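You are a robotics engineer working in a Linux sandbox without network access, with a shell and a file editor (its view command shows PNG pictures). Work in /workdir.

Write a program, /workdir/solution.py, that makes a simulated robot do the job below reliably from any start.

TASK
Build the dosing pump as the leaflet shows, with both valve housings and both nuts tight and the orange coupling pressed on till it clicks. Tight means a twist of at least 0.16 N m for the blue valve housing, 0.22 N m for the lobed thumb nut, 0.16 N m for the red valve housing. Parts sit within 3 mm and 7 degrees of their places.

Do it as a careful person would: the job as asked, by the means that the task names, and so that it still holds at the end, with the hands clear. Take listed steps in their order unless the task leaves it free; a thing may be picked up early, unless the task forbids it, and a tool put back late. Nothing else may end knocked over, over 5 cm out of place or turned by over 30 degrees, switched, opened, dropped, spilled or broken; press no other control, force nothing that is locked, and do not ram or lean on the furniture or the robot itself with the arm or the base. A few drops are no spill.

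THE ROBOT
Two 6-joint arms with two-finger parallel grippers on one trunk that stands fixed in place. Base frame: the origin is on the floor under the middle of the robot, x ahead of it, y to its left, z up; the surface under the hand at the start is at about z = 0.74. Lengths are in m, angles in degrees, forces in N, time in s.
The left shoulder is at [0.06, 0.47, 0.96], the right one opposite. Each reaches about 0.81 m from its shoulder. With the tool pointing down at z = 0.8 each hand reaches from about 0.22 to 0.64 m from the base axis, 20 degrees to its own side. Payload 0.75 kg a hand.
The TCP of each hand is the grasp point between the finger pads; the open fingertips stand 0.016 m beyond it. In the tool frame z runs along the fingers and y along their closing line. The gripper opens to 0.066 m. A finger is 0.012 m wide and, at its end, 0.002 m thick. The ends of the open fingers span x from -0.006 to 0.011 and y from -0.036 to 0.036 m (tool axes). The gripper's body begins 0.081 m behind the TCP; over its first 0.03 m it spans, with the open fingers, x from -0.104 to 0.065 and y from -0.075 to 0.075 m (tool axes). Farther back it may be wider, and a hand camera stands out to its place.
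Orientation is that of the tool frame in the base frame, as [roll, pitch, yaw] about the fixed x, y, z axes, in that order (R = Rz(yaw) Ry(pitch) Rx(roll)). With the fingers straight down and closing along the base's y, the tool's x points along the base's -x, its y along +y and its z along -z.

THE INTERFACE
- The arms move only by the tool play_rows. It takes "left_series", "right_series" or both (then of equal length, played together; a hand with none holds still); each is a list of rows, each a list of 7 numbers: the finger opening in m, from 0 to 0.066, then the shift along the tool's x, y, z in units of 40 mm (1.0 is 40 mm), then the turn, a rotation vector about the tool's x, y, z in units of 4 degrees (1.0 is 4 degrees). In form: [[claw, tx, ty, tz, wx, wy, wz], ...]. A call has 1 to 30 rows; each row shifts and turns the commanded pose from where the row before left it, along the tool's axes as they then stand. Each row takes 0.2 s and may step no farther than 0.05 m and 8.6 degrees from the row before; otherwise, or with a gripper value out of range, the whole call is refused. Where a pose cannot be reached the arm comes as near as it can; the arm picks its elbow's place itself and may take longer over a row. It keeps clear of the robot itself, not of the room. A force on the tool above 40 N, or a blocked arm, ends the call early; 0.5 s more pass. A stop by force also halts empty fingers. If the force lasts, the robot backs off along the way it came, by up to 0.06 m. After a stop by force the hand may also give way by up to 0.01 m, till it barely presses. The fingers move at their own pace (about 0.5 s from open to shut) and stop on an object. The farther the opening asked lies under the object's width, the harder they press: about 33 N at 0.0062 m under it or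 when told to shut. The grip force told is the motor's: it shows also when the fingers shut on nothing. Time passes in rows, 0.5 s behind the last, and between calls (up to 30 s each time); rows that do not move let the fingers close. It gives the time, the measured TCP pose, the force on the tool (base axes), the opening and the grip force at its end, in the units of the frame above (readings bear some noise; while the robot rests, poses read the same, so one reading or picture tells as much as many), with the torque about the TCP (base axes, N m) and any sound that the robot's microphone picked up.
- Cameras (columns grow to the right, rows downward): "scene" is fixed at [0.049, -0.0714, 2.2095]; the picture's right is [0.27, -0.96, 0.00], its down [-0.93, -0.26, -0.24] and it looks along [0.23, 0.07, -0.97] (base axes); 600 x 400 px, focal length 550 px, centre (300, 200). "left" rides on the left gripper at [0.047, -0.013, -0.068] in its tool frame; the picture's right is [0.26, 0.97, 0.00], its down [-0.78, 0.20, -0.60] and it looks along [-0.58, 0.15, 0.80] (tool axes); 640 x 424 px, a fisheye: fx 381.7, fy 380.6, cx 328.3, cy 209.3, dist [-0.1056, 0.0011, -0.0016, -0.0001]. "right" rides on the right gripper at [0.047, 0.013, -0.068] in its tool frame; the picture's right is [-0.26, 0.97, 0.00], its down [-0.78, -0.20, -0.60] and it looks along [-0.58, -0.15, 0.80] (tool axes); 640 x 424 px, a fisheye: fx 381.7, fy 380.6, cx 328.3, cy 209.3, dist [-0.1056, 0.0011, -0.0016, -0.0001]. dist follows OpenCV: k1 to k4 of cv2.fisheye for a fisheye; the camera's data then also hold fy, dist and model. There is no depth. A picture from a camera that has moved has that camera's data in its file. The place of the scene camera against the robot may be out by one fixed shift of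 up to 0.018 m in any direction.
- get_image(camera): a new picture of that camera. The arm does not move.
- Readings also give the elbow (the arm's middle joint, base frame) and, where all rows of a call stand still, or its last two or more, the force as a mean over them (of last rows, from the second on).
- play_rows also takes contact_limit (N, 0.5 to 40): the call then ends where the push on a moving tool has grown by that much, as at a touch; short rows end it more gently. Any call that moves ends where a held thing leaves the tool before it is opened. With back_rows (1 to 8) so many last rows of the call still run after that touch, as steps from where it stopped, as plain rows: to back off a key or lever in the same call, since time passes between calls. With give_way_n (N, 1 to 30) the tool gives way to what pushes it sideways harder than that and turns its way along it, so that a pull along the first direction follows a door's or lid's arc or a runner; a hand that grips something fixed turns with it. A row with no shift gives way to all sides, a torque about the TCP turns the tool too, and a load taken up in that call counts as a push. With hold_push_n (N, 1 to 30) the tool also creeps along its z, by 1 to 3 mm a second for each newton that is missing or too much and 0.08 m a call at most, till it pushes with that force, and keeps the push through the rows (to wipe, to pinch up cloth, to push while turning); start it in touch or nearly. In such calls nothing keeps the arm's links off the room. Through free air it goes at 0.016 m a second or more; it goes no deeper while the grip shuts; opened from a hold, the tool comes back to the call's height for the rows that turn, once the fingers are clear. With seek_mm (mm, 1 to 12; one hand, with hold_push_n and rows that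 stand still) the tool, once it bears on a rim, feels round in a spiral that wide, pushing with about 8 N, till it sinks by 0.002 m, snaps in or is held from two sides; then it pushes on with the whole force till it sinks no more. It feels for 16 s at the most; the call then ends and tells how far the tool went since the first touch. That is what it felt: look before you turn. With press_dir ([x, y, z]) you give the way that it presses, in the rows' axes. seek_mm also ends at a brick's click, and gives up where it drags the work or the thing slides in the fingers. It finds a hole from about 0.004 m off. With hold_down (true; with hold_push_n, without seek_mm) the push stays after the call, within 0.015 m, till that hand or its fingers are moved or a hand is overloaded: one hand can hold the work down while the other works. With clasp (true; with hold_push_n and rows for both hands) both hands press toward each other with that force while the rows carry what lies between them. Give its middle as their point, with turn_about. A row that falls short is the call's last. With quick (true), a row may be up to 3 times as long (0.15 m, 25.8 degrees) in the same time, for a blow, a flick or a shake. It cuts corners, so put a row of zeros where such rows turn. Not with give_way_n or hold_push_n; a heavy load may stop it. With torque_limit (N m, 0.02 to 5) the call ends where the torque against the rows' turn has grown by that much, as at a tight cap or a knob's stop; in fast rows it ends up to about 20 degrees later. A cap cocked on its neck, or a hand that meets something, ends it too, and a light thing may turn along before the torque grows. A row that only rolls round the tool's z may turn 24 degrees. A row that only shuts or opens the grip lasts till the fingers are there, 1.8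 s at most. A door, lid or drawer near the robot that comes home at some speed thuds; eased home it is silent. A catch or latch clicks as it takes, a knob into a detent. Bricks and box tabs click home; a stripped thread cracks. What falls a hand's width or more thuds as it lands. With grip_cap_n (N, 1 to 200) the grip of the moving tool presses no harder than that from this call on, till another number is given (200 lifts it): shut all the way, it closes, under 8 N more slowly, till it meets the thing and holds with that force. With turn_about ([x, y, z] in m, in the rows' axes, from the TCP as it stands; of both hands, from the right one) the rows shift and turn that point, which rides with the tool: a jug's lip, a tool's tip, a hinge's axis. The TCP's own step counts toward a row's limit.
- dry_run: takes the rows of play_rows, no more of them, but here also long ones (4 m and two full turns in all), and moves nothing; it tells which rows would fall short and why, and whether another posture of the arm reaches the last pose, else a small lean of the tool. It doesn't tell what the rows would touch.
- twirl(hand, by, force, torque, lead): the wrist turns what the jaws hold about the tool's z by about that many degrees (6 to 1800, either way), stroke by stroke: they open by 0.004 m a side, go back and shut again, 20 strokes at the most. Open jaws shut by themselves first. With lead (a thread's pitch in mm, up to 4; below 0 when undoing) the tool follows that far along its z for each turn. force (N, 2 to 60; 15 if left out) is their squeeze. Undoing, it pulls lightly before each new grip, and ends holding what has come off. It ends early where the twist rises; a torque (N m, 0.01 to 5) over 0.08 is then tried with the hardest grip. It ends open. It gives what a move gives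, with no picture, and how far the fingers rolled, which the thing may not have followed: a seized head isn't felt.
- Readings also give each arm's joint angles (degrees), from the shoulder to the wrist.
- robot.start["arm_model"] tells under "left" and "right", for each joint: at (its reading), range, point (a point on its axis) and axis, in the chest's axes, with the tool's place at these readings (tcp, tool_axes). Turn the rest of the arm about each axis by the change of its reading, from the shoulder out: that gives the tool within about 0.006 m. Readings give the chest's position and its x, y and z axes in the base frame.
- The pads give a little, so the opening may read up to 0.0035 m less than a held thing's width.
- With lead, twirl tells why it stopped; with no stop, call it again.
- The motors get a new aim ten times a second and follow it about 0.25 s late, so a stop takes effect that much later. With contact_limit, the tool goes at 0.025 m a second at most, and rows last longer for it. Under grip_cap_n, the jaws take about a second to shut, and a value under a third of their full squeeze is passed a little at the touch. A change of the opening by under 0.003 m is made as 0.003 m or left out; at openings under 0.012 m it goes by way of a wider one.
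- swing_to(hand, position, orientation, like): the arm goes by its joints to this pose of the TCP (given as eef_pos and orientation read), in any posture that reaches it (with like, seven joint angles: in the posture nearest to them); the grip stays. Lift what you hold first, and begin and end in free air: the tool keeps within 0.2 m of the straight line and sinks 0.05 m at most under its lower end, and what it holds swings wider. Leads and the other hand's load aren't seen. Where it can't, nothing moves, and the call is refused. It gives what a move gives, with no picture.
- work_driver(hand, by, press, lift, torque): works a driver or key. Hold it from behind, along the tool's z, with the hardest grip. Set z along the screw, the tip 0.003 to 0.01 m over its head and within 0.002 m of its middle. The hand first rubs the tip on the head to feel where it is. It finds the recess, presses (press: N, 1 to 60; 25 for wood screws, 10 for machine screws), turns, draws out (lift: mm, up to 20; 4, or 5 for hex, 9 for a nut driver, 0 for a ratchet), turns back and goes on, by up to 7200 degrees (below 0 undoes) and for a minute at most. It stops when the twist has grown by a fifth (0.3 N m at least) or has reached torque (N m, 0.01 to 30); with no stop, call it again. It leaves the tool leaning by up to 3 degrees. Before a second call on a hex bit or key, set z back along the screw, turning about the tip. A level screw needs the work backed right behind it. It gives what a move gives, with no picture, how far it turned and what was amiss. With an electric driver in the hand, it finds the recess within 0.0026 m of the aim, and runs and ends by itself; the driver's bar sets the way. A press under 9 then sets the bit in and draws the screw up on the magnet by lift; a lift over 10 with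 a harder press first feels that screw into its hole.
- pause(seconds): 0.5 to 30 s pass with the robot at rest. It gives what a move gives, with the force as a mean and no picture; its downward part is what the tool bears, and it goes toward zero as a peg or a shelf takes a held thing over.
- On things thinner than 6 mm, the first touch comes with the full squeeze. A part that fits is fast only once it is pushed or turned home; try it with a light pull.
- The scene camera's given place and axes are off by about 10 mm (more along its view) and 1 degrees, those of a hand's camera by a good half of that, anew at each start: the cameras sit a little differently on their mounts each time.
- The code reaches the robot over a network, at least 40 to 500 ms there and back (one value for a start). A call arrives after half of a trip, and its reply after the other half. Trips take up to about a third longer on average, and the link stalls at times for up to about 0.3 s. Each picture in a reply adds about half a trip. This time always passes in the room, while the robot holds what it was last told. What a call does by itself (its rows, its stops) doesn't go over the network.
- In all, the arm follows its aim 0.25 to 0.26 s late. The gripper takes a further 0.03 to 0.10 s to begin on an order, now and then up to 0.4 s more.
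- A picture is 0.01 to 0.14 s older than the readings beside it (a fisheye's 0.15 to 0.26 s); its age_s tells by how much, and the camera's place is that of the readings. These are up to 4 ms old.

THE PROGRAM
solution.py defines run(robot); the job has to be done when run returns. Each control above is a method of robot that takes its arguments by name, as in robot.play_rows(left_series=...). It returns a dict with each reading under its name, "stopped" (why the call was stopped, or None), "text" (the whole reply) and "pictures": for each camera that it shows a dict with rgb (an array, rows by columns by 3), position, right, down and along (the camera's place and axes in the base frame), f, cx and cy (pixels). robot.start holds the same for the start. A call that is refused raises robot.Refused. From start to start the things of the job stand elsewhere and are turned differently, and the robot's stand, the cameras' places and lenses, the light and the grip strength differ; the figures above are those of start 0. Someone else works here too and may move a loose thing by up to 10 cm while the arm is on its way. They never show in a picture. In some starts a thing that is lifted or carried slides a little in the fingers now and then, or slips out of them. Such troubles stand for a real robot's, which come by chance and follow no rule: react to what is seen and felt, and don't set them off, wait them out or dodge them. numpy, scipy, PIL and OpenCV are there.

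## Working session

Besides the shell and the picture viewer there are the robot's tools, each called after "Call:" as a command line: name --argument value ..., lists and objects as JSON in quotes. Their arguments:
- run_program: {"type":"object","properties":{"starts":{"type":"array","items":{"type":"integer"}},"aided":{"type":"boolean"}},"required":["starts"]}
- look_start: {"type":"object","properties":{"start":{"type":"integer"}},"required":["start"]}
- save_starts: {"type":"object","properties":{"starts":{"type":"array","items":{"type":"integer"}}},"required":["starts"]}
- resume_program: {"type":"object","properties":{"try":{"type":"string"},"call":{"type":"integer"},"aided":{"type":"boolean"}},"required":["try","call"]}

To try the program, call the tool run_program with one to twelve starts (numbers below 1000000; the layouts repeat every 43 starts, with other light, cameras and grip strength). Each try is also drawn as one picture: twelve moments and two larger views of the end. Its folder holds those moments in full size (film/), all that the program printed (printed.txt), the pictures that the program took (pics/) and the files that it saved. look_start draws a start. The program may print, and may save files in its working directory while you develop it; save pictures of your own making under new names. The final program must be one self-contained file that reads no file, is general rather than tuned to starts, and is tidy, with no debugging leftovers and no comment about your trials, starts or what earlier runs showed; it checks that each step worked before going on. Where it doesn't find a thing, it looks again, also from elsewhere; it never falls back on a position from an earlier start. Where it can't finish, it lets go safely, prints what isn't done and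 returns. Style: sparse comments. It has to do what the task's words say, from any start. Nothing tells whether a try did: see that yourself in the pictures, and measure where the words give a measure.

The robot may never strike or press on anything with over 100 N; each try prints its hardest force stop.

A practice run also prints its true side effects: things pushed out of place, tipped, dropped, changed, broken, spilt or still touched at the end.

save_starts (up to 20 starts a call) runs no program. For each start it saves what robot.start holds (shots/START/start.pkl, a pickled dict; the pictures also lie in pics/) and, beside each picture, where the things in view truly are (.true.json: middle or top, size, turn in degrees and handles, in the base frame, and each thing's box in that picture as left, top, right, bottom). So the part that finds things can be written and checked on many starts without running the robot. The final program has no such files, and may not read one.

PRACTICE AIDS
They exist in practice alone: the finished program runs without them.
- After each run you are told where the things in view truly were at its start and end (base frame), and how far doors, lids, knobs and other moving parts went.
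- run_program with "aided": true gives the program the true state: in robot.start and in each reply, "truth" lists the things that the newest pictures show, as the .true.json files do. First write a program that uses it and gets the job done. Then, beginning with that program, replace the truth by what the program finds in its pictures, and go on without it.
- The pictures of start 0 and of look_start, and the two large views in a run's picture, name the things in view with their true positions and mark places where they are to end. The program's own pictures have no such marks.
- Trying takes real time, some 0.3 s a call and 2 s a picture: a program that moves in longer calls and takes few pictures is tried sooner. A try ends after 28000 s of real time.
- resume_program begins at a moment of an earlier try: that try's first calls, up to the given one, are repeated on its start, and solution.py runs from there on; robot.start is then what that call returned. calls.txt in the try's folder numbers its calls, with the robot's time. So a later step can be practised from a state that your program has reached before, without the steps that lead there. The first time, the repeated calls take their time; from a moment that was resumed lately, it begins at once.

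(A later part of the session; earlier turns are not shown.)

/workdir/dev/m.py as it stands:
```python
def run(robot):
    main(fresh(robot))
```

```bash
cd /workdir; cat src/h_job.py
```

```text
# ---------------------------------------------------------------- the job

def note(*a):
    pass


def snap(*a):
    pass


# In the leaflet's order. kind: its places along the base, and the height of its foot where it is let go,
# where the close fit begins, and where it clears all that is below.
PORTS, RODS = (PORT_Y, -PORT_Y), (ROD_Y, -ROD_Y)
STEPS = {'seat': (PORTS, 33, PORT_TOP, PORT_TOP), 'ball': (PORTS, 51, 49.5, 54), 'cage': (PORTS, 49.3, 53.5, 65),
         'blue': ((PORT_Y,), 35, PORT_TOP, 73), 'red': ((-PORT_Y,), 35, PORT_TOP, 73),
         'seal': ((0,), 41.5, 37.5, BOSS_TOP), 'barrel': ((0,), 36, BOSS_TOP, BOSS_TOP),
         'piston': ((0,), BOSS_TOP, 110, 110), 'gland': ((0,), 102.5, 173, 173), 'yoke': ((0,), 118, ROD_TOP, 173),
         'spacer': (RODS, 128, ROD_TOP, ROD_TOP), 'nut': (RODS, 146.3, ROD_TOP, ROD_TOP),
         'sleeve': ((0,), 136.5, 173, 173), 'coupling': ((0,), 166, 173, 173)}
# Where the things end that fall, are screwed or are pressed into place from there.
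RESTS = {'ball': 48.1, 'seal': 28, 'blue': 29, 'red': 29, 'nut': 139.3, 'coupling': 161}
KINDS, FASTENED = list(STEPS), SCREWED + ('coupling',)
PITCH = {'blue': 2.0, 'red': 2.0, 'nut': 1.25}
# Twists as the motors read them, with room for their friction.
NEAR_TIGHT, TIGHT = 0.22, {'blue': 0.44, 'red': 0.44, 'nut': 0.5}
# The first nut stops this short of its spacer, or it would tip the yoke.
FIRST_NUT = 1750 * DEG


def grips(arm, body):
    width = GRIPS[body.kind][0]
    return arm.opening > max(width - 8, 0.4 * width)


def turn_since(arm, azimuth):
    return (azimuth - arm.azimuth + 0.5) % (2 * np.pi) - 0.5


class Bench:
    """What stands where, and the looking that keeps this up to date."""

    def __init__(self, robot):
        self.arms = [Arm(robot, name) for name in ('left', 'right')]
        self.loose, self.fitted, self.base = [], [], None
        self.ground = np.full(CELLS, TABLE, np.float32)
        self.origin, self.missed, self.strays, self.taken = None, [], [], []

    @property
    def bodies(self):
        return self.loose + self.fitted + [self.base] * (self.base is not None)

    def around(self, *without):
        return [b for b in self.bodies if b not in without]

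    def room(self, *without):
        return Room(self.ground, self.around(*without))

    def spot(self, y, z):
        return self.base.pose @ frame((0, y, z))

    def look(self, arm):
        """A picture; things whose places show bare in it are noted as strays."""
        view = arm.look()
        for body in self.loose:
            if body is not arm.held and body not in self.strays and Patch(view, body).gone:
                note('  STRAY', body.kind, body.middle.round()); snap('stray', view, self.bodies)
                self.strays.append(body)
        return view

    def go(self, arm, T):
        """Travels to the tool pose T through free air, with the other arm out of the way."""
        for other in self.arms:
            if other is not arm and abs(other.joints - other.home()).max() > 5 * DEG:
                self.travel(other, other.true_at(other.home()))
        self.travel(arm, T)

    def travel(self, arm, T):
        points = hand_points(arm.opening)
        if arm.held:
            points = np.vstack([points, apply(arm.grasp, arm.held.shape.corners)])
        if not arm.drive(self.room(arm.held).route(arm, T, points), rest=1):
            raise Trouble('the arm was stopped on its way')

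    def survey(self):
        """Calibrates both arms and finds the parts, looking again from elsewhere while some are missing."""
        views = []
        for arm in self.arms:
            arm.drive([arm.home()])
        for variant in range(3):
            for arm in self.arms:
                for T in arm.survey_poses(variant):
                    arm.drive([arm.solve(T)], rest=3)
                    views.append(arm.look())
                arm.drive([arm.home()])
            found = calibrate(self.arms, views)
            note('survey', len(found), [(b.kind, round(b.score, 2)) for b in found if b.score < 0.5])
            if len(found) == sum(count for count, _ in STOCK.values()):
                break
        self.ground = clutter(bare_mat(views), found)
        self.loose = [b for b in found if b.kind != 'base']
        self.base = next((b for b in found if b.kind == 'base'), None)
        if self.base is None:
            raise Trouble('the base is not to be seen')
        self.origin = self.base.pose
        for body in self.loose:
            self.refine(views, body)

    def refine(self, views, body):
        """Fits a thing on the bench to its edges; tells how well they agree."""
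        views = sorted(views, key=lambda view: -Patch(view, body).weight)[:4]

        def support(pose):
            return np.mean([Sight.of(v, Body(body.kind, pose), 2.5, self.around(body)).support(pose) for v in views])

        def barb(pose):
            p = apply(pose, np.linspace(54, 66, 7)[:, None] * UP)
            return np.mean([1 - v.pick(v.colour['mat'], v.project(p)).mean() for v in views])

        if is_lying(body.pose):
            other = lying(body.kind, apply(body.pose, 25 * UP), heading(-body.pose[:, 2]))
            body.pose = max((body.pose, other), key=barb)
        doubt = FLAT * [0.4, 0.4, 1, 1, 1, 1 if body.kind in ('nut', 'yoke', 'red') else 1e-3]
        spins = np.arange(0, 72, 12) * DEG if body.kind == 'nut' else [0]
        probes = [Body(body.kind, body.pose @ frame(R=rot_z(spin))) for spin in spins]
        for probe in probes:
            fit(views, probe, doubt, self.around(body), (8, 4, 2.5))
        body.pose = max((probe.pose for probe in probes), key=support)
        return support(body.pose)

    def confirm(self, view, body, span):
        """Fits a thing on the bench to one close picture; tells how well they agree."""
        turns = {'nut': np.arange(-36, 36, 9), 'yoke': np.arange(-6, 7, 2)}.get(body.kind, [0])
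        turns = np.arange(-12, 13, 4) if is_lying(body.pose) else np.array(turns)
        doubt = np.array([4, 4, 0.01, 1e-4, 1e-4, 0.2 if len(turns) > 1 else 1e-4])
        support, _, body.pose = match(view, body, self.bodies, doubt, span, turns * DEG)
        return support

    def lose(self, body):
        self.missed.append(body)
        self.loose, self.fitted = ([b for b in group if b is not body] for group in (self.loose, self.fitted))
        self.strays += [body] * (body not in self.strays)

    def lookouts(self, near):
        """Arms and poses to search from: first about a point, then all over the bench."""
        arms = sorted(self.arms, key=lambda arm: length(near - arm.shoulder))
        for turn in (0, 60, -60):
            for arm, tilt in product(arms, (0, 15, 30)):
                axes = pointing(heading(near - arm.shoulder) + turn * DEG, tilt * DEG)
                T = frame(np.r_[near[:2], 955] + (70 + 3 * tilt) * unit(axes[:, 0] * [1, 1, 0]), axes)
                if arm.solve(T) is not None:
                    yield arm, T
                    break
        for variant, arm in product(range(2), arms):
            for T in arm.survey_poses(variant):
                yield arm, T

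    def look_for(self, kind, near, known):
        """Searches for a thing that is not where it was thought to be."""
        views = []
        for arm, T in self.lookouts(near):
            if not arm.held:
                arm.asked = OPEN
            try:
                self.go(arm, T)
            except Trouble:
                continue
            views.append(arm.look())
            views[-1].cover(known)
            snap('for', views[-1], known)
            for body in search(views, [kind], known):
                fooled = sum(b.kind == kind and not apart(b, body) for b in self.missed) > 1
                note('  found', kind, len(views), body.middle.round(), 'score %.2f' % body.score, fooled)
                if not fooled and (len(views) > 1 or body.score > 0.6):
                    self.refine(views, body)
                    return body
        raise Trouble(f'no {NAMES[kind]} is to be seen')

    def move_base(self, pose):
        for body in self.fitted:
            body.pose = pose @ inv(self.base.pose) @ body.pose
        self.base.pose = pose

    def locate(self, view):
        """Follows the base, which may slide; tells whether it shows well enough for that."""
        last = standing(self.base.pose[:3, 3], heading(self.base.pose[:, 0]))
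        firm = [b for b in self.fitted if b.kind not in ('ball', 'seal', 'nut', 'coupling')]
        best = match(view, Body('base', last, joined(self.base, firm)), self.around(self.base, *firm),
                     np.array([3, 3, 0.8, 0.002, 0.002, 0.02]), 11, np.arange(-3, 4) * 1.3 * DEG); self.last = [(round(best[0], 2), best[1], 0, 0)]
        note('  base support %.2f n %d' % best[:2], gap(self.base.pose, best[2])[:3].round(1), 'z %.1f yaw %.1f' % (best[2][2, 3] - TABLE, heading(best[2][:, 0]) / DEG))
        if best[0] < 0.42 or best[1] < 60:
            return False
        self.move_base(best[2])
        return True

    def glances(self, arm, view=None):
        """A picture from where the hand is, then some from aside."""
        view = view or self.look(arm)
        yield view
        for aside in (70, -70):
            try:
                self.go(arm, shifted(view.tool, aside * view.tool[:3, 1] + 15 * UP))
            except Trouble:
                continue
            yield self.look(arm)

    def find_base(self, arm, view):
        """Makes sure of the base, from aside where it is hidden; tells whether this view was enough."""
        for seen in self.glances(arm, view):
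            snap('base', seen, self.bodies)
            if self.locate(seen):
                return seen is view
        self.strays.append(self.base)
        raise Trouble('the base is not where it was')

    def find_strays(self):
        self.taken, self.strays = [], [b for b in self.strays if b not in self.fitted]
        self.loose = [b for b in self.loose if b not in self.strays]
        while self.strays:
            stray = self.strays.pop()
            body = self.look_for(stray.kind, stray.middle, self.loose if stray is self.base else self.bodies)
            if stray is self.base:
                self.origin = body.pose @ frame(R=rot_z(np.pi * (body.pose[:2, 0] @ stray.pose[:2, 0] < 0)))
                self.move_base(self.origin)
            else:
                self.loose.append(body)

    def gauge(self, view, body):
        """How far above its place a fitted thing shows, and how well its edges agree there."""
        found = []
        for rise in (0, 2, -2, 4, 6, 8, 11, 14):
            probe = Body(body.kind, shifted(body.pose, rise * UP))
            doubt = np.array([0.5, 0.5, 1.5, 0.002, 0.002, 0.1])
            sight = fit([view], probe, doubt, self.around(body), (6, 4, 2.5))[0]
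            found.append((sight.support(probe.pose) - 0.004 * rise, probe.pose))
        support, pose = max(found, key=lambda f: f[0])
        note('  gauge', body.kind, 'support %.2f' % support, gap(body.pose, pose)[:3].round(1), 'z %.1f' % (pose[2, 3] - self.base.pose[2, 3]), 'own %.2f' % Patch(view, body).own)
        return pose[2, 3] - body.pose[2, 3], support


class Job(Bench):
    def __init__(self, robot):
        super().__init__(robot)
        self.todo = {kind: list(step[0]) for kind, step in STEPS.items()}

    # Taking and carrying

    def pick(self, body, move):
        arm, (width, _, squeeze) = move.arm, GRIPS[body.kind]
        arm.asked = min(width + 20, OPEN)
        for _ in range(3):
            self.go(arm, shifted(plain(body) @ move.grip, hover(body.kind, body.pose) * UP))
            view, was = self.look(arm), body.pose
            support, score = self.confirm(view, body, 7 if body.kind == 'piston' else 12), Patch(view, body).score
            note('  look', body.kind, 'support %.2f' % support, 'patch %.2f' % score, gap(was, body.pose)[:2].round(1), 'tilt %.0f' % (arm.tilt / DEG), (arm.joints / DEG).round())
            if support < (0.25 if score > 0.6 else 0.36):
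                snap('gone', view, self.bodies)
                self.lose(body)
                raise Trouble(f'the {NAMES[body.kind]} is no longer there')
            if length(gap(was, body.pose)[:2]) < 6:
                break
        goal = plain(body) @ move.grip
        body.tried.append((arm, goal[:3, :3]))
        arm.approach(goal, move.pad)
        note('  approach', len(arm.trace), arm.trace[-1]); arm.trace = []
        if length(gap(arm.pose, goal)[:3]) > 5:
            raise Trouble(f'the fingers did not get round the {NAMES[body.kind]}')
        arm.grip(0, grip_cap_n=squeeze)
        view, was = self.look(arm), body.pose
        support = self.confirm(view, body, 3)
        arm.traced = Traced(view, body, self.around(body))
        arm.hold(body, view.tool)
        note('  shut %.1f' % arm.opening, arm.reply[arm.name + '_gripper_force'], 'support %.2f' % support, gap(was, body.pose)[:2].round(1), apply(arm.grasp, [0, 0, GRIPS[body.kind][1]]).round(1))
        snap('shut', view, self.bodies)
        arm.rise(25)
        self.check_hold(arm)

    def check_hold(self, arm):
        """Finds how the held thing sits in the fingers now."""
        view, body = self.look(arm), arm.held
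        if not grips(arm, body):
            snap('lost', view, self.bodies)
            raise Trouble(f'the {NAMES[body.kind]} is not in the fingers')
        was, found, tips = view.tool @ arm.grasp, [], body.kind != 'ball'
        hinge = frame(apply(view.tool, pad(body.kind)), rot_z(arm.azimuth) @ rot([np.arcsin(view.tool[2, 1]), 0, 0]))
        for drop, tip, slid in [(0, 0, False), *product((0, 3, -3, 6), (0, -6, 6) if tips else (0,), [True])]:
            start = hinge @ frame(-drop * UP, rot_y(tip * DEG)) @ inv(hinge) @ was
            probe = Body(body.kind, start, arm.traced)
            doubt = [0.4, 0.3, 3, 0.004, 0.08 if tips else 0.004, 0.004] if slid else [0.2, 0.3, 0.4, 0.003, 0.01, 0.003]
            sight = fit([view], probe, np.array(doubt), self.around(body), (7, 4, 2.5), hinge)[0]
            found.append((sight.support(probe.pose) + 0.12 * (not slid), probe.pose))
            if found[0][0] > 0.9:
                break
        support, body.pose = max(found, key=front)
        d = gap(arm.grasp, inv(view.tool) @ body.pose)
        note('  hold %.1f' % arm.opening, 'n', len(arm.traced.P), 'support %.2f -> %.2f' % (found[0][0] - 0.12, support - 0.12 * (support == found[0][0])), d[:3].round(1), (d[3:] / DEG).round(1), 'est lean %.1f foot' % (lean(body.pose) / DEG), body.pose[:3, 3].round(1))
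        if support > found[0][0] or support < 0.6:
            snap('slid', view, self.bodies)
        arm.hold(body, view.tool)
        return view

    def let_go(self, arm, body):
        arm.held = None
        arm.relax()
        arm.grip(GRIPS[body.kind][0] + 9)

    def goal(self, arm, site):
        """The thing's pose at the site that suits the hand's grip on it, and how far short of it the fingers get."""
< truncated lines 308-402 >
...  self.relay(body, move)
        return move is not None

    def unblock(self, site, *without):
        """Moves the loose thing that is most in the hand's way at a site; tells whether one was."""
        def ease(*gone):
            return site.among(self.room(*without, *gone)).ease(self.arms)

        now = ease()
        if now < 13 or not ease(*self.loose) < now - 4:
            return False
        near = sorted((b for b in self.loose if b not in without), key=lambda b: length(b.middle - site.pose[:3, 3]))[:6]
        near.sort(key=lambda b: (ease(b), -ease(*(other for other in self.loose if other is not b))))
        return any(self.stow(b) for b in near[:3])

    def make_way(self, body):
        """Moves a neighbour, or else the bare base, that keeps the hand from a thing."""
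        if self.ease(body, self.around(*self.loose)) < np.inf:
            return self.unblock(self.start(body, self.room(body)), body)
        if not self.todo['seal']:
            return False
        options, bench = [], Room(self.ground, [body])
        for size, angle in product((20, 35, 50, 65), np.arange(90, 271, 22.5) * DEG):
            shift = size * rot_z(angle)[:, 0]
            way = [Body('base', shifted(self.base.pose, t * shift)) for t in (0.5, 1)]
            if not bench.meets(way):
                swept = Room(np.zeros_like(self.ground), way)
                blockers = [b for b in self.loose if b is not body and swept.meets([b])]
                cost = self.ease(body, way[1:] + self.fitted) + size / 20 + 3 * len(blockers)
                options.append((cost, shift, way, blockers))
        cost, shift, way, blockers = min(options, key=front, default=(np.inf, None, None, None))
        if cost == np.inf or not all(self.stow(b, *way) for b in blockers):
            return False
        self.drag_base(shift)
        self.stow(body)
        return True

    def clear_ahead(self, kind):
        """Moves the parts to open places that would be hard to get at once the pump has grown by this step."""
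        for body in list(self.loose):
            for _ in range(3):
                if self.ease_at(body, body.kind) < 13:
                    break
                now = self.ease(body, self.around(body))
                if any(self.ease_at(body, k) < now - 1 for k in KINDS[KINDS.index(kind):KINDS.index(body.kind) + 1]):
                    break
                if self.stow(body) or now < np.inf or not self.make_way(body):
                    break
        back = gap(self.base.pose, self.origin)[:3] * [1, 1, 0]
        if length(back) > 36 and self.todo['seal']:
            self.drag_base(back - 25 * unit(back))

    def fetch(self, kind):
        """Picks up a thing of this kind, handing it across the bench if need be; tells the move and its place."""
        places = self.todo[kind]
        for _ in range(8):
            if not any(b.kind == kind for b in self.loose):
                self.loose.append(self.look_for(kind, self.base.middle, self.bodies))
            stock = [b for b in self.loose if b.kind == kind]
            starts, sites = [self.start(b, self.room(b)) for b in stock], [self.site(kind, y, self.room()) for y in places]
            cost = np.array([[min(Move(self.arms, start, site).cost, 25) for site in sites] for start in starts])
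            i, j = min(zip(*linear_sum_assignment(cost)), key=lambda pair: cost[pair])
            body = stock[i]
            if cost[i, j] > 14 and self.unblock(sites[j], body):
                continue
            move = first_move(self.arms, body, starts[i], sites[j], self.room(body))
            if move is None:
                if not self.make_way(body):
                    break
            elif move.site is sites[j]:
                note('MOVE', kind, move.arm.name, 'cost %.1f' % move.cost, 'at', body.middle.round(), 'to', move.site.pose[:3, 3].round())
                self.pick(body, move)
                return move, places[j]
            else:
                self.relay(body, move)
        raise Trouble(f'no way to bring the {NAMES[kind]} to its place')

    # Fitting

    def insert(self, arm, place, short):
        """Lowers the held thing into its place on the base."""
        kind = arm.held.kind
        _, home, entry, clear = STEPS[kind]

        def tool_at(z):
            return shifted(self.base.pose @ place, (z - home) * UP) @ inv(arm.grasp)

        top = clear + 16
        self.go(arm, tool_at(top))
        for _ in range(4):
            view, before = self.check_hold(arm), self.base.pose
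            if not self.find_base(arm, view) or length(gap(before, self.base.pose)[:2]) > 8:
                self.go(arm, tool_at(top))
                self.check_hold(arm)
            for z in sorted({clear, entry}, reverse=True):
                if z < top:
                    ok = arm.approach(tool_at(z + 2), arm.grasp[:3, 3], 0.8)
                    note('  approach', ok, len(arm.trace), where(self, arm, self.base.pose @ place)); arm.trace = []
            if not grips(arm, arm.held):
                raise Trouble(f'the {NAMES[kind]} is not in the fingers')
            if entry < home or self.lower(arm, shifted(self.base.pose @ place, short * UP), entry - home - short):
                return
            arm.rise(max(entry + 12 - self.level(arm), 12) if kind in SCREWED else 12)
            top = self.level(arm) + 4
        raise Trouble(f'the {NAMES[kind]} does not go in')

    def level(self, arm):
        return (arm.pose @ arm.grasp)[2, 3] - self.base.pose[2, 3]

    def lower(self, arm, goal, depth):
        """Pushes lightly down, and feels for the way in where the thing bears on a rim."""
        def off():
            return gap(goal, arm.pose @ arm.grasp)

        seeks, tolerance = 0, np.clip(depth / 3, 1.6, 2.5)
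        while off()[2] > tolerance:
            before = off()[2]
            arm.press(3, rows=int(np.clip(before / 3 + 4, 4, 16)))
            note('  press', where(self, arm, goal))
            if off()[2] > max(tolerance, before - 3):
                if seeks == 2:
                    return False
                arm.press(4, seek_mm=3)
                note('  seek', where(self, arm, goal))
                seeks, tolerance = seeks + 1, min(0.75 * depth, 2.8)
            if length(off()[:2]) > (4.5 if off()[2] > depth - 4 else 8):
                return False
            if off()[2] <= tolerance:
                view = self.check_hold(arm)
                snap('in', view, self.bodies)
        return True

    def stroke(self, arm, body, angle, near):
        """Turns the gripped thing on, in small steps once it is near tight, and lets go; tells the greatest twist."""
        start, twist, tight = arm.azimuth, 0.0, TIGHT[body.kind]
        if not near:
            options = dict(hold_push_n=3, press_dir=arm.down()) if body.turned < 400 * DEG else {}
            done = arm.swing(body.middle, -angle, rest=2, torque_limit=0.25, **options)
            twist = arm.moment[2] if done else max(arm.moment[2], 0.25)
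            note('  stroke %.0f' % (turn_since(arm, start) / DEG), arm.force, arm.moment, '%.1f' % arm.opening)
        if near or twist > NEAR_TIGHT:
            arm.grip(0, grip_cap_n=200)
            twist, slack = 0.0, 0
            while twist < tight and turn_since(arm, start) < angle - 3 * DEG and slack < 8:
                arm.swing(body.middle, -5 * DEG, rest=2)
                twist, slack = max(twist, arm.moment[2]), (slack + 1) * (arm.moment[2] < 0.15)
                note('  tighten %.1f' % (turn_since(arm, start) / DEG), arm.force, arm.moment, '%.1f' % arm.opening)
            twist *= slack < 8
        body.turned += turn_since(arm, start)
        height = max(STEPS[body.kind][1] - PITCH[body.kind] * body.turned / (2 * np.pi), RESTS[body.kind])
        body.pose = frame(np.r_[body.pose[:2, 3], self.base.pose[2, 3] + height], body.pose[:3, :3])
        self.let_go(arm, body)
        return twist

    def screw(self, body, most=np.inf, near=False):
        """Turns a thing that sits on its thread until it is tight, or has had the most turn that it is to get."""
        (width, _, squeeze), rise = GRIPS[body.kind], hover(body.kind, body.pose)
        arm, tilt, start, angle = best_stroke(self.arms, body, self.room(body))
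        note('  strokes', arm.name, tilt / DEG, start / DEG, angle / DEG)
        arm.asked = width + 9
        self.go(arm, shifted(grasp_pose(body, start, tilt), rise * UP))
        body.tight, limit = False, min(most, body.turned + 3200 * DEG)
        while body.turned < limit - 20 * DEG:
            view = self.look(arm)
            self.locate(view)
            snap('tw', view, self.bodies)
            goal = grasp_pose(body, start, tilt)
            arm.approach(goal, pad(body.kind), 1.4); note('  approach', len(arm.trace), arm.trace[-1]); arm.trace = []
            if length(gap(arm.pose, goal)[:3]) < 5:
                arm.grip(0, grip_cap_n=squeeze)
            if arm.asked > 0 or not grips(arm, body):
                self.let_go(arm, body)
                arm.rise(rise)
                self.inspect(arm, body)
                raise Trouble(f'the fingers did not get round the {NAMES[body.kind]}')
            twist = self.stroke(arm, body, min(angle, limit - body.turned), near)
            near, body.tight = twist > NEAR_TIGHT, twist >= TIGHT[body.kind]
            if body.tight:
                break
            arm.swing(body.middle, turn_since(arm, start))
        note('  tight', body.tight, 'after %.0f' % (body.turned / DEG))
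        arm.rise(rise)
        self.inspect(arm, body)
        if not body.tight and limit < most:
            raise Trouble(f'the {NAMES[body.kind]} does not get tight')

    def fasten(self, kind):
        """Clicks the coupling on, or tightens; the nuts in turn, until neither gives any more."""
        bodies = [b for b in self.fitted if b.kind == kind]
        if kind == 'coupling':
            return self.click(bodies[0])
        if kind == 'nut' and bodies[0].turned < FIRST_NUT - 30 * DEG and not bodies[0].tight:
            self.screw(bodies[0], FIRST_NUT)
        for k in range(6 * (not self.todo[kind])):
            body = bodies[-1 - k % len(bodies)]
            before = body.turned
            self.screw(body, near=body.tight)
            if len(bodies) == 1 or (k > 0 and body.turned - before < 90 * DEG):
                return

    def click(self, body):
        arm, way = best_press(self.arms, body, self.room(body))
        note('  click', arm.name, np.array(way) / DEG)
        self.go(arm, shifted(press_pose(body, *way), 18 * UP))
        view = self.look(arm)
        self.locate(view)
        arm.grip(0, grip_cap_n=200)
        arm.approach(shifted(press_pose(body, *way), 1.5 * UP), TIP, 0.8); arm.trace = []
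        start = apply(arm.pose, TIP)
        for force in (5, 8, 12, 16, 20, 24, 28, 31, 34, 37, 37, 48, 60):
            done = arm.bear(force, TIP)
            note('  click', force, (apply(arm.pose, TIP) - start).round(1), arm.force, (arm.lag / DEG))
            body.tight = any(sound in arm.reply['text'] for sound in ('snap', 'click'))
            if body.tight or not done or length(apply(arm.pose, TIP) - start) > 11:
                break
        arm.command([arm.joints])
        arm.rise(20)
        arm.grip(OPEN)
        if not body.tight:
            raise Trouble('the coupling does not click')
        body.pose = self.spot(0, RESTS['coupling'])
        self.inspect(arm, body)

    def inspect(self, arm, body):
        """Makes sure that a thing is in its place, from aside too if the first look leaves doubt."""
        for view in self.glances(arm):
            self.locate(view)
            rise, support = self.gauge(view, body)
            snap('done', view, self.bodies)
            if support > 0.4 or (STOCK[body.kind][1] != 'pale' and Patch(view, body).own > 0.5):
                return
        self.unfit(body)
        raise Trouble(f'the {NAMES[body.kind]} is not in its place')

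    def unfit(self, body):
        self.lose(body)
        self.todo[body.kind].append(min(STEPS[body.kind][0], key=lambda y: length(self.spot(y, 0)[:3, 3] - body.middle)))

    def install(self, kind):
        move, y = self.fetch(kind)
        arm, body = move.arm, move.arm.held
        goal, short = self.goal(arm, move.site)
        place = inv(self.base.pose) @ goal; note('  short', short)
        self.insert(arm, place, short)
        self.loose.remove(body)
        self.fitted.append(body)
        self.todo[kind].remove(y)
        body.pose, arm.held = self.base.pose @ place, None
        if kind in SCREWED:
            self.stroke(arm, body, first_stroke(arm, body, self.room(body)), False)
        else:
            self.let_go(arm, body)
        if kind in ('ball', 'seal'):
            body.pose = self.spot(y, RESTS[kind])
        arm.rise(hover(kind, body.pose))
        self.inspect(arm, body)

    def recover(self):
        """Frees the hands after a step has failed; what they still hold goes back on the bench."""
        for arm in self.arms:
            body = arm.held
            if body:
                arm.grip(0, rows=4)
                body.pose = arm.pose @ arm.grasp
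                if grips(arm, body):
                    self.put_back(arm)
                else:
                    arm.held = None
                    self.lose(body)
            if arm.asked == 0:
                arm.relax()
                arm.grip(arm.opening + 9)
                arm.rise(30)

    def unfinished(self, kind):
        return bool(self.todo[kind]) or (kind in FASTENED and not all(b.tight for b in self.fitted if b.kind == kind))

    def build(self):
        for kind in STEPS:
            failures = 0
            while self.unfinished(kind):
                try:
                    self.recover()
                    self.find_strays()
                    if self.todo[kind]:
                        self.clear_ahead(kind)
                        self.install(kind)
                    if kind in FASTENED:
                        self.fasten(kind)
                except Trouble as trouble:
                    note('TROUBLE', trouble)
                    failures += 1
                    if failures > 4 or 'to be seen' in str(trouble):
                        raise
            stage(self, kind)

    def withdraw(self):
        try:
            self.recover()
        except Trouble as trouble:
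            print(f'While clearing up: {trouble}.')
        for arm in self.arms:
            try:
                self.travel(arm, arm.true_at(arm.home()))
            except Trouble:
                arm.rise(80)


def main(job):
    try:
        if job.base is None:
            job.survey()
            stage(job, 'survey')
        job.build()
        print('The pump is built.')
    except Trouble as trouble:
        print(f'Stopped: {trouble}. Not done:', ', '.join(NAMES[kind] for kind in STEPS if job.unfinished(kind)))
    finally:
        job.withdraw()
```

```bash
cd /workdir; sed -n 305,405p src/h_job.py
```

```text
    def goal(self, arm, site):
        """The thing's pose at the site that suits the hand's grip on it, and how far short of it the fingers get."""
        for short in (0, 1.5, 3, 4.5, 6):
            cost, spin = site.best(arm, shifted(inv(arm.grasp), short * site.pose[2, :3]))
            if cost < np.inf:
                return site.pose @ frame(R=rot_z(spin)), short
        raise Trouble(f'the {NAMES[arm.held.kind]} sits badly in the fingers')

    def set_down(self, arm, site):
        body, (goal, _) = arm.held, self.goal(arm, site)
        self.go(arm, shifted(goal, 25 * UP) @ inv(arm.grasp))
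        view, there = self.check_hold(arm), Body(body.kind, goal)
        P = np.vstack([at_height(ring(r) + there.middle[:2], TABLE) for r in np.arange(6, body.shape.radius + 14, 4)])
        bare = view.pick(view.colour['mat'], view.project(P[view.shows(P, self.bodies)]))
        note('  bare %.2f of %d' % (bare.mean() if len(bare) else -1, len(bare)))
        if (~bare).sum() < 0.2 * len(bare) + 8:
            arm.approach(shifted(goal, UP) @ inv(arm.grasp), arm.grasp[:3, 3], 2.5); arm.trace = []
            arm.press(1, rows=3)
        note('  touch', where(self, arm, goal))
        off = gap(goal, arm.pose @ arm.grasp)[:3]
        if off[2] > 6:
            snap('taken', view, self.bodies)
            self.taken.append(there)
            arm.rise(25)
            raise Trouble(f'the place for the {NAMES[body.kind]} is not free')
        body.pose = shifted(goal, off * [1, 1, 0])
        self.let_go(arm, body)
        arm.rise(hover(body.kind, body.pose))

    def put_back(self, arm):
        body = arm.held
        for site in sum(open_sites(Room(self.ground, self.around(body) + self.taken), body, body.middle), []):
            if site.best(arm, shifted(inv(arm.grasp), 4 * site.pose[2, :3]))[0] < 30:
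                return self.set_down(arm, site)
        raise Trouble(f'no room to put the {NAMES[body.kind]} down')

    def drag_base(self, shift):
        boss = Body('boss', self.spot(0, DECK))
        for _ in range(4):
            site = self.start(boss, self.room())
            if not self.unblock(site):
                break
        move = Move(self.arms, site, site)
        if move.cost == np.inf:
            raise Trouble('the base cannot be gripped')
        arm, (width, _, squeeze) = move.arm, GRIPS['boss']
        arm.asked = width + 16
        for _ in range(2):
            self.go(arm, shifted(self.spot(0, DECK) @ move.grip, 30 * UP))
            if self.find_base(arm, self.look(arm)):
                break
        arm.approach(self.spot(0, DECK) @ move.grip, move.pad); arm.trace = []
        arm.grip(0, grip_cap_n=squeeze)
        start = arm.pose
        if grips(arm, boss):
            arm.tow(shift)
        note('DRAG', shift.round(), arm.name, arm.opening, gap(start, arm.pose)[:3].round(1), arm.force)
        self.move_base(shifted(self.base.pose, gap(start, arm.pose)[:3] * [1, 1, 0]))
        self.let_go(arm, boss)
        arm.rise(30)
        self.find_base(arm, self.look(arm))

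    # Choosing what to take, and making room

    def foreseen(self, kind):
        """The parts on the base as they will be when the things of this kind have been fitted."""
        return [Body(k, self.spot(y, STEPS[k][1])) for k in KINDS[:KINDS.index(kind) + 1] for y in self.todo[k]]

    def site(self, kind, y, room):
        _, home, _, clear = STEPS[kind]
        return Site(kind, self.spot(y, home), room, clear - home)

    def start(self, body, room):
        return Site(body.kind, plain(body), room, shunned=body.tried)

    def ease(self, body, others):
        return self.start(body, Room(self.ground, others)).ease(self.arms)

    def ease_at(self, body, kind):
        """How hard the thing will be to get at during the step for this kind."""
        waiting = [b for b in self.loose if b is not body and KINDS.index(b.kind) >= KINDS.index(kind)]
        return self.ease(body, waiting + self.around(*self.loose) + self.foreseen(kind))

    def relay(self, body, move):
        note('RELAY', body.kind, move.arm.name, 'cost %.1f' % move.cost, 'at', body.middle.round(), 'to', move.site.pose[:3, 3].round(), 'lean %.0f' % (lean(move.site.pose) / DEG))
        self.pick(body, move)
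        self.set_down(move.arm, move.site)
        body.tried = []

    def stow(self, body, *shunned):
        """Moves a thing to an open place, neither before the base nor by the shunned; tells whether there was a way."""
        goal = self.site(body.kind, STEPS[body.kind][0][0], self.room(*self.loose, *self.fitted))
        kept_free = [Body('base', self.origin @ frame((-x, 0, 0))) for x in (0, 60, 120)]
        room = Room(self.ground, self.bodies + self.foreseen(body.kind) + kept_free + list(shunned))
        move = first_move(self.arms, body, self.start(body, self.room(body)), goal, room, False)
        if move:
            self.relay(body, move)
        return move is not None

    def unblock(self, site, *without):
```

```bash
cd /workdir; echo $(( $(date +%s)+25*60 )) > dev/deadline; dev/build.sh dev/wrap.py dev/m.py; cat dev/lg.sh; cat src/g_plan.py
```

```text
#!/bin/bash
sed -e 's/.press_dir.: \[[^]]*\]//' -e 's/the commanded pose is now the measured one/REBASED/' -e 's/the \(left\|right\) tool went since the first touch/went/' -e 's/it sank and bears again, or is held from two sides/SANK/' -e 's/stopped in row \([0-9]*\) ([a-z]* hand)/stop\1/' -e 's/play_rows //' /workdir/runs/$1/log.txt | cut -c1-${2:-260}
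# ---------------------------------------------------------------- planning

SCREWED = ('blue', 'red', 'nut')
TILTS = np.arange(7) * 7.2 * DEG
AZIMUTHS = np.arange(-180, 180, 12) * DEG
SEAL_WALL, TIP = 19.9, np.array([4.5, 0, 16])
# kind: width where it is gripped, height of the pads above its foot, squeeze in N
GRIPS = {'seat': (24.4, 13.5, 25), 'ball': (16, 9, 12), 'cage': (24.2, 15, 16), 'blue': (41.5, 33, 25),
         'red': (41.5, 33, 25), 'seal': (5.3, 4, 15), 'barrel': (43, 58, 18), 'piston': (11.7, 102, 30),
         'gland': (23.6, 25, 25), 'yoke': (42.4, 5, 30), 'spacer': (20.2, 5.5, 22), 'nut': (33.6, 18, 25),
         'sleeve': (22, 12, 20), 'coupling': (22, 11, 33), 'boss': (33.4, 8.5, 33)}


def is_lying(pose):
    return abs(pose[2, 2]) < 0.5


def plain(body):
    """The thing's pose, less the turn of a nut's lobes."""
    return frame(body.pose[:3, 3]) if body.kind == 'nut' and lean(body.pose) < 0.5 else body.pose


def pad(kind, pitch=0.0):
    """The middle of the grip in the tool's axes; for what is screwed it lies on the wrist's axis."""
    if kind == 'seal':
        return np.array([7.0 * (pitch >= 0), 0, 14])
    if abs(pitch) > 45 * DEG and kind in SCREWED:
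        return np.array([4.0, 0, 10])
    return np.array([0.5 if kind in SCREWED else 4.0 if pitch >= 0 else 1.5, 0, 12])


def gripping(kind, pitch, aside=0.0):
    """The tool's pose in a thing's own axes, with the fingers pitched against its axis."""
    axes, middle = pointing(np.pi / 2 * (kind == 'yoke'), pitch), pad(kind, pitch)
    lowest = (9.5 if kind == 'seat' else 2) + ((middle - PAD_CORNERS) @ axes[2]).max()
    return frame(np.array([0, aside, max(GRIPS[kind][1], lowest)]) - axes @ middle, axes)


def grasp_pose(body, azimuth, tilt):
    return frame(body.pose[:3, 3], rot_z(azimuth)) @ gripping(body.kind, tilt)


def grips_of(kind):
    """The pitches and offsets with which a thing may be gripped."""
    pitches = np.r_[np.arange(-25, 25) * 7.2, 46.8, 54] * DEG
    return list(product(pitches, (SEAL_WALL, -SEAL_WALL) if kind == 'seal' else (0,)))


def hover(kind, pose):
    """How far above the grasp the fingertips are well clear of the thing."""
    shape, height = SHAPES[kind], max(GRIPS[kind][1], 6)
    return 26 + (shape.radius if is_lying(pose) else shape.height - height if pose[2, 2] > 0 else height)


def pose_cost(arm, T, room, points, rise):
    """How awkward it is to come down onto T from so far above."""
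    if T[2, 2] > -0.35 or abs(T[2, 1]) > 0.45:
        return np.inf
    low = arm.solve(T)
    high = None if low is None else arm.solve(shifted(T, rise * UP))
    if high is None or apply(T, points)[:, 2].min() < TABLE + 1.5:
        return np.inf
    kept = room.clearance(T, points)
    if kept < 3:
        return np.inf
    both = np.array([low, high]) / DEG
    tight = (np.maximum(45 - both[:, 2].min(), 0) / 12) ** 2 + (np.maximum(28 - both[:, 4].min(), 0) / 9) ** 2
    tight += (np.maximum(both[:, 4].max() - 108, 0) / 9) ** 2 + (np.maximum(abs(both[0, 5]) - 130, 0) / 25) ** 2
    return 22 / kept + tight + (abs(both[:, 3]).max() / 55) ** 2 + abs(both[0, 5]) / 250


class Site:
    """A pose in which a thing is taken or set down; lift is how far above it the way is clear of all."""

    def __init__(self, kind, pose, room, lift=None, shunned=()):
        self.kind, self.pose, self.room, self.shunned, self.on_base = kind, pose, room, shunned, lift is not None
        self.rise = lift + 22 if self.on_base else hover(kind, pose)
        self.points = hand_points(min(GRIPS[kind][0] + (8 if self.on_base else 20), OPEN))
        self.tables = {}

    def among(self, room):
        site = copy(self)
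        site.room, site.tables = room, {}
        return site

    def best(self, arm, grip):
        """The cost and the best way round, for a tool that lies at grip in the thing's axes."""
        spins = (0, np.pi) if self.kind == 'yoke' else AZIMUTHS
        tools = [self.pose @ frame(R=rot_z(spin)) @ grip for spin in spins]
        costs = np.array([pose_cost(arm, T, self.room, self.points, self.rise) for T in tools])
        for other, axes in self.shunned:
            costs += [3 * (other is arm and length(rotvec(T[:3, :3] @ axes.T)) < 0.6) for T in tools]
        if self.on_base and self.kind in SCREWED:
            ahead = np.array([np.roll(costs, k) for k in range(12)])
            costs = ahead[:5].max(0) + 0.25 * (np.maximum.accumulate(ahead) > 12).sum(0)
        T = tools[costs.argmin()]
        slant = ((np.pi - lean(T)) / (40 * DEG)) ** 2 + (T[2, 1] / 0.3) ** 2 + (max(T[2, 0], 0) / 0.4) ** 2
        return costs.min() + slant, spins[costs.argmin()]

    def table(self, arm):
        """The cost and the best way round for each grip."""
        if arm not in self.tables:
            self.tables[arm] = np.array([self.best(arm, gripping(self.kind, *grip)) for grip in grips_of(self.kind)])
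        return self.tables[arm]

    def ease(self, arms):
        """The cost of the best grip, or of the first that is good enough."""
        least = np.inf
        for grip, arm in product(sorted(grips_of(self.kind), key=lambda grip: abs(grip[0] - 0.2)), arms):
            least = min(least, self.best(arm, gripping(self.kind, *grip))[0])
            if least < 9:
                break
        return least


class Move:
    """The best arm and grip to bring a thing from one site to another."""

    def __init__(self, arms, start, site):
        costs = np.array([start.table(arm)[:, 0] + (1.5 if site.on_base else 1) * site.table(arm)[:, 0] for arm in arms])
        a, k = np.unravel_index(costs.argmin(), costs.shape)
        self.cost, self.arm, self.site = costs[a, k], arms[a], site
        pitch, aside = grips_of(site.kind)[k]
        self.grip = frame(R=rot_z(start.table(self.arm)[k, 1])) @ gripping(site.kind, pitch, aside)
        self.pad = pad(site.kind, pitch)


def free_spots(room, body, toward):
    """Open places on the bench that suit both the arm near the thing and the way on toward a point."""
    space = cv2.distanceTransform(np.uint8(room.maps[0] == TABLE), cv2.DIST_L2, 5) * CELL - body.shape.radius
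    P = np.mgrid[230:640:8, -420:421:8].reshape(2, -1).T.astype(float)
    P = P[space[cell(P)] > 16]
    cost = 60 / np.minimum(space[cell(P)], 60) + length(P - toward[:2]) / 400
    for p in (body.middle, toward):
        cost += (np.maximum(length(P - [60, np.copysign(470, p[1])]) - 470, 0) / 70) ** 2
    spots = []
    for p in P[np.argsort(cost)]:
        if all(length(p - other) > 60 for other in spots):
            spots.append(p)
            yield p


def open_sites(room, body, toward):
    """Sites on the bench at which the thing could stand, and those at which it could lie."""
    spots = list(islice(free_spots(room, body, toward), 5))
    yaws = np.arange(0, 180, 45 if body.kind == 'yoke' else 180) * DEG
    return ([Site(body.kind, standing(p, yaw), room) for p in spots for yaw in yaws],
            [Site(body.kind, lying(body.kind, p, yaw * DEG), room) for p in spots[:3] for yaw in range(0, 360, 45)])


def first_move(arms, body, start, goal, room, direct=True):
    """The first of the moves that bring a thing to the goal, by way of open places in the room if need be."""
    best = Move(arms, start, goal)
    if direct and best.cost < 14:
        return best
    options, onward = [best] * direct, {goal: 0}
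    for sites in open_sites(room, body, goal.pose[:3, 3]):
        for site in sites + sites:
            onward[site] = min(Move(arms, site, to).cost * (1 if to is goal else 0.5) + cost + 5
                               for to, cost in onward.items() if to is not site)
        for site in sites:
            options.append(Move(arms, start, site))
            options[-1].cost = options[-1].cost / 2 + min(onward[site], np.inf if direct else 60)
        if min((move.cost for move in options), default=np.inf) < 27 or lean(body.pose) < 0.5:
            break
    return min((move for move in options if move.cost < np.inf), key=lambda move: move.cost, default=None)


def turnable(arm, body, tilt, room, azimuths):
    points = hand_points(GRIPS[body.kind][0] + 9)
    return np.array([pose_cost(arm, grasp_pose(body, a, tilt), room, points, 20) < 12 for a in azimuths])


def first_stroke(arm, body, room):
    """How far the hand can turn the thing on from the grip it has."""
    free = turnable(arm, body, arm.tilt, room, arm.azimuth - np.arange(5, 200, 5) * DEG)
    return max(np.cumprod(free).sum(), 6) * 5 * DEG


def best_stroke(arms, body, room):
    """The arm, tilt, first azimuth and angle that turn the thing farthest in one grip."""
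    found = []
    for arm in arms:
        around = heading(body.middle - arm.shoulder) + np.arange(120, -121, -5) * DEG
        for tilt in TILTS:
            runs, count = ndimage.label(turnable(arm, body, tilt, room, around))
            for run in (around[runs == k + 1] for k in range(count)):
                worth = min(len(run), 30 + len(run) / 4) / (1 + (tilt / (22 * DEG)) ** 2)
                found.append((worth, arm, tilt, run[0], run[0] - run[-1]))
    found = [f for f in found if f[4] > 15 * DEG]
    if not found:
        raise Trouble(f'no room to turn the {NAMES[body.kind]}')
    return max(found, key=lambda f: f[0])[1:]


def press_pose(body, azimuth, tilt):
    """The shut fingertips on the thing's top."""
    axes = pointing(azimuth, tilt)
    return frame(apply(body.pose, body.shape.height * UP) - axes @ TIP, axes)


def best_press(arms, body, room):
    points = hand_points(0)
    cost, arm, way = min(((pose_cost(arm, press_pose(body, *way), room, points, 20) + (way[1] / (8 * DEG)) ** 2, arm, way)
                          for arm in arms for way in product(AZIMUTHS, TILTS[:5])), key=lambda c: c[0])
    if cost == np.inf:
        raise Trouble(f'no way to press on the {NAMES[body.kind]}')
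    return arm, way
```

Call:
run_program --starts '[0]' --aided true

```text
start 0: the program crashed; ended at 1326 s after 818 calls; force stops 0; side effects: none; picture: runs/038_start0/film.png
truly, at the start (base frame, m): valve seat middle [0.314, -0.034, 0.75], turned -112.0 degrees; ball cage middle [0.251, -0.158, 0.751], turned 132.0 degrees; brass spacer middle [0.586, -0.173, 0.745], turned 118.0 degrees; valve seat middle [0.463, 0.46, 0.75], turned 104.0 degrees; valve ball middle [0.328, -0.109, 0.748], turned 100.0 degrees; ball cage middle [0.594, 0.192, 0.751], turned -46.0 degrees; brass spacer middle [0.267, -0.231, 0.745], turned -31.0 degrees; barrel seal middle [0.598, 0.082, 0.744], turned -136.0 degrees; pump barrel middle [0.355, 0.393, 0.777], turned -92.0 degrees; pump piston middle [0.57, -0.07, 0.805], turned 78.0 degrees; rod gland middle [0.466, -0.273, 0.757], turned 128.0 degrees; pump yoke middle [0.287, -0.443, 0.745], turned 44.0 degrees; stroke sleeve middle [0.399, -0.301, 0.751], turned 3.0 degrees; blue valve housing middle [0.427, 0.316, 0.765], turned 36.0 degrees; lobed thumb nut middle [0.438, -0.411, 0.752], turned 111.0 degrees; red valve housing middle [0.463, 0.238, 0.761], turned 49.0 degrees
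truly, at the end (base frame, m): brass spacer middle [0.429, -0.003, 0.873], turned 167.0 degrees; brass spacer middle [0.428, -0.099, 0.873], turned -14.0 degrees; barrel seal middle [0.428, -0.05, 0.772], turned -115.0 degrees; pump barrel middle [0.428, -0.05, 0.813], turned 111.0 degrees; pump piston middle [0.428, -0.05, 0.847], turned 92.0 degrees; rod gland middle [0.428, -0.05, 0.859], turned 151.0 degrees; pump yoke middle [0.428, -0.05, 0.863], turned -90.0 degrees; stroke sleeve middle [0.399, -0.301, 0.751], turned 3.0 degrees; blue valve housing middle [0.429, 0.051, 0.794], turned 9.0 degrees; lobed thumb nut middle [0.438, -0.411, 0.752], turned 111.0 degrees; red valve housing middle [0.427, -0.153, 0.803], turned -36.0 degrees; lobed thumb nut middle [0.427, -0.099, 0.897], turned -32.0 degrees; rod coupling middle [0.3, -0.177, 0.752], turned 109.0 degrees; pump block middle [0.428, -0.051, 0.814], turned -91.0 degrees; ball rest middle [0.395, 0.175, 0.744], turned -90.0 degrees; leaflet middle [0.762, 0.011, 0.873], turned -86.0 degrees
out of time
```

```bash
cd /workdir; dev/lg.sh 038_start0 200 | grep -E "TROUBLE|STRAY|RELAY|MOVE|DRAG|CHECK|bare|tight |gauge|survey|strokes|thud|touch" | head -90
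```

```text
  44 survey 20 [('piston', np.float64(0.4))]
  44 CHECKPOINT survey t 90.5 clock 11:54:23 cpu 15
  44 MOVE seat right cost 4.5 at [313. -37. 750.] to [ 428. -156.  773.]
  73   gauge seat support 0.61 [-0.3 -0.2  1. ] z 33.9 own 0.96
  73 MOVE seat left cost 4.7 at [465. 458. 750.] to [430.  50. 774.]
 102   gauge seat support 0.68 [0.2 0.1 0.4] z 33.4 own 0.99
 102 CHECKPOINT seat t 191.5 clock 11:55:32 cpu 21
 102 MOVE ball left cost 3.5 at [625. 313. 748.] to [430.  49. 792.]
 132   gauge ball support 0.81 [-0.2  0.2 -0.4] z 47.7 own 0.87
 132 MOVE ball right cost 3.6 at [ 325. -113.  748.] to [ 427. -155.  792.]
 162   gauge ball support 0.90 [-0.2 -0.1  0.9] z 49.0 own 0.87
 162 CHECKPOINT ball t 273.3 clock 11:56:27 cpu 27
 162 MOVE cage right cost 6.1 at [ 249. -160.  752.] to [ 429. -155.  790.]
 193   gauge cage support 0.83 [-0.1  0.2  1.5] z 50.9 own 0.89
 193 MOVE cage left cost 8.3 at [594. 189. 752.] to [430.  49. 790.]
 225   gauge cage support 0.75 [-0.3  0.3  0.3] z 49.6 own 0.95
 225 CHECKPOINT cage t 360.8 clock 11:57:44 cpu 34
 225 MOVE blue left cost 6.9 at [429. 314. 765.] to [429.  50. 775.]
 259   gauge blue support 0.78 [-0.   0.   0.1] z 34.7 own 0.96
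 259   strokes left 7.2 -38.71732737509455 105.0
 372   tight True after 1089
 375   gauge blue support 0.83 [-0.1  0.4  1.1] z 30.0 own 0.97
 375 CHECKPOINT blue t 597.6 clock 12:01:46 cpu 45
 375 RELAY red left cost 16.9 at [464. 236. 761.] to [334.  20. 740.] lean 0
 393   bare 1.00 of 23
 405   touch off [ 0.5 -0.2  1.9] tilt [ 0.5 -0.   0.1] F [-1.1  4.9  4. ] t 639.8
 409 MOVE red right cost 7.1 at [334.  20. 774.] to [ 428. -156.  776.]
 446   gauge red support 0.72 [-0.2 -0.1  0.6] z 35.0 own 0.84
 446   strokes right 7.2 140.52128683112912 104.99999999999999
 550   tight True after 1093
 553   gauge red support 0.72 [ 0.1 -0.3  1.4] z 30.3 own 0.73
 553 CHECKPOINT red t 894.0 clock 12:07:47 cpu 60
 553 MOVE seal left cost 11.1 at [598.  78. 744.] to [427. -54. 782.]
 584   gauge seal support 0.31 [-0.2 -0.8 10.5] z 38.5 own 0.45
 587   gauge seal support 0.52 [ 0.3 -0.5  4.1] z 32.1 own 0.34
 587 CHECKPOINT seal t 945.1 clock 12:08:33 cpu 65
 587 MOVE barrel left cost 7.0 at [357. 391. 777.] to [427. -53. 776.]
 616   gauge barrel support 0.88 [-0.2  0.1  0.3] z 36.3 own 0.99
 616 CHECKPOINT barrel t 991.0 clock 12:09:21 cpu 70
 616 MOVE piston right cost 4.0 at [570. -75. 806.] to [427. -52. 783.]
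 648   gauge piston support 0.71 [ 0.   0.2 -1. ] z 41.0 own 0.47
 648 CHECKPOINT piston t 1042.8 clock 12:10:15 cpu 72
 648 MOVE gland right cost 5.5 at [ 463. -277.  757.] to [428. -54. 843.]
 678   gauge gland support 0.63 [0.2 0.2 0.4] z 102.9 own 0.92
 678 CHECKPOINT gland t 1085.7 clock 12:11:12 cpu 76
 678 MOVE yoke right cost 5.4 at [ 283. -445.  745.] to [427. -53. 858.]
 717   gauge yoke support 0.89 [-0.1  0.3  0.1] z 118.1 own 0.98
 717 CHECKPOINT yoke t 1138.2 clock 12:12:04 cpu 79
 717 MOVE spacer right cost 5.5 at [ 264. -233.  746.] to [ 426. -103.  869.]
 745   gauge spacer support 0.81 [-0.1 -0.1 -0.1] z 128.0 own 0.60
 745 MOVE spacer right cost 5.8 at [ 584. -178.  746.] to [429.  -5. 868.]
 771   gauge spacer support 0.79 [-0.1 -0.4  0.3] z 128.3 own 0.61
 771 CHECKPOINT spacer t 1225.4 clock 12:14:26 cpu 87
 771 MOVE nut right cost 3.3 at [ 333. -256.  752.] to [ 425. -101.  887.]
 799   gauge nut support 0.30 [-0.1  0.1 -0. ] z 145.6 own 0.81
 799   strokes right 0.0 165.09224239347213 239.99999999999997
```

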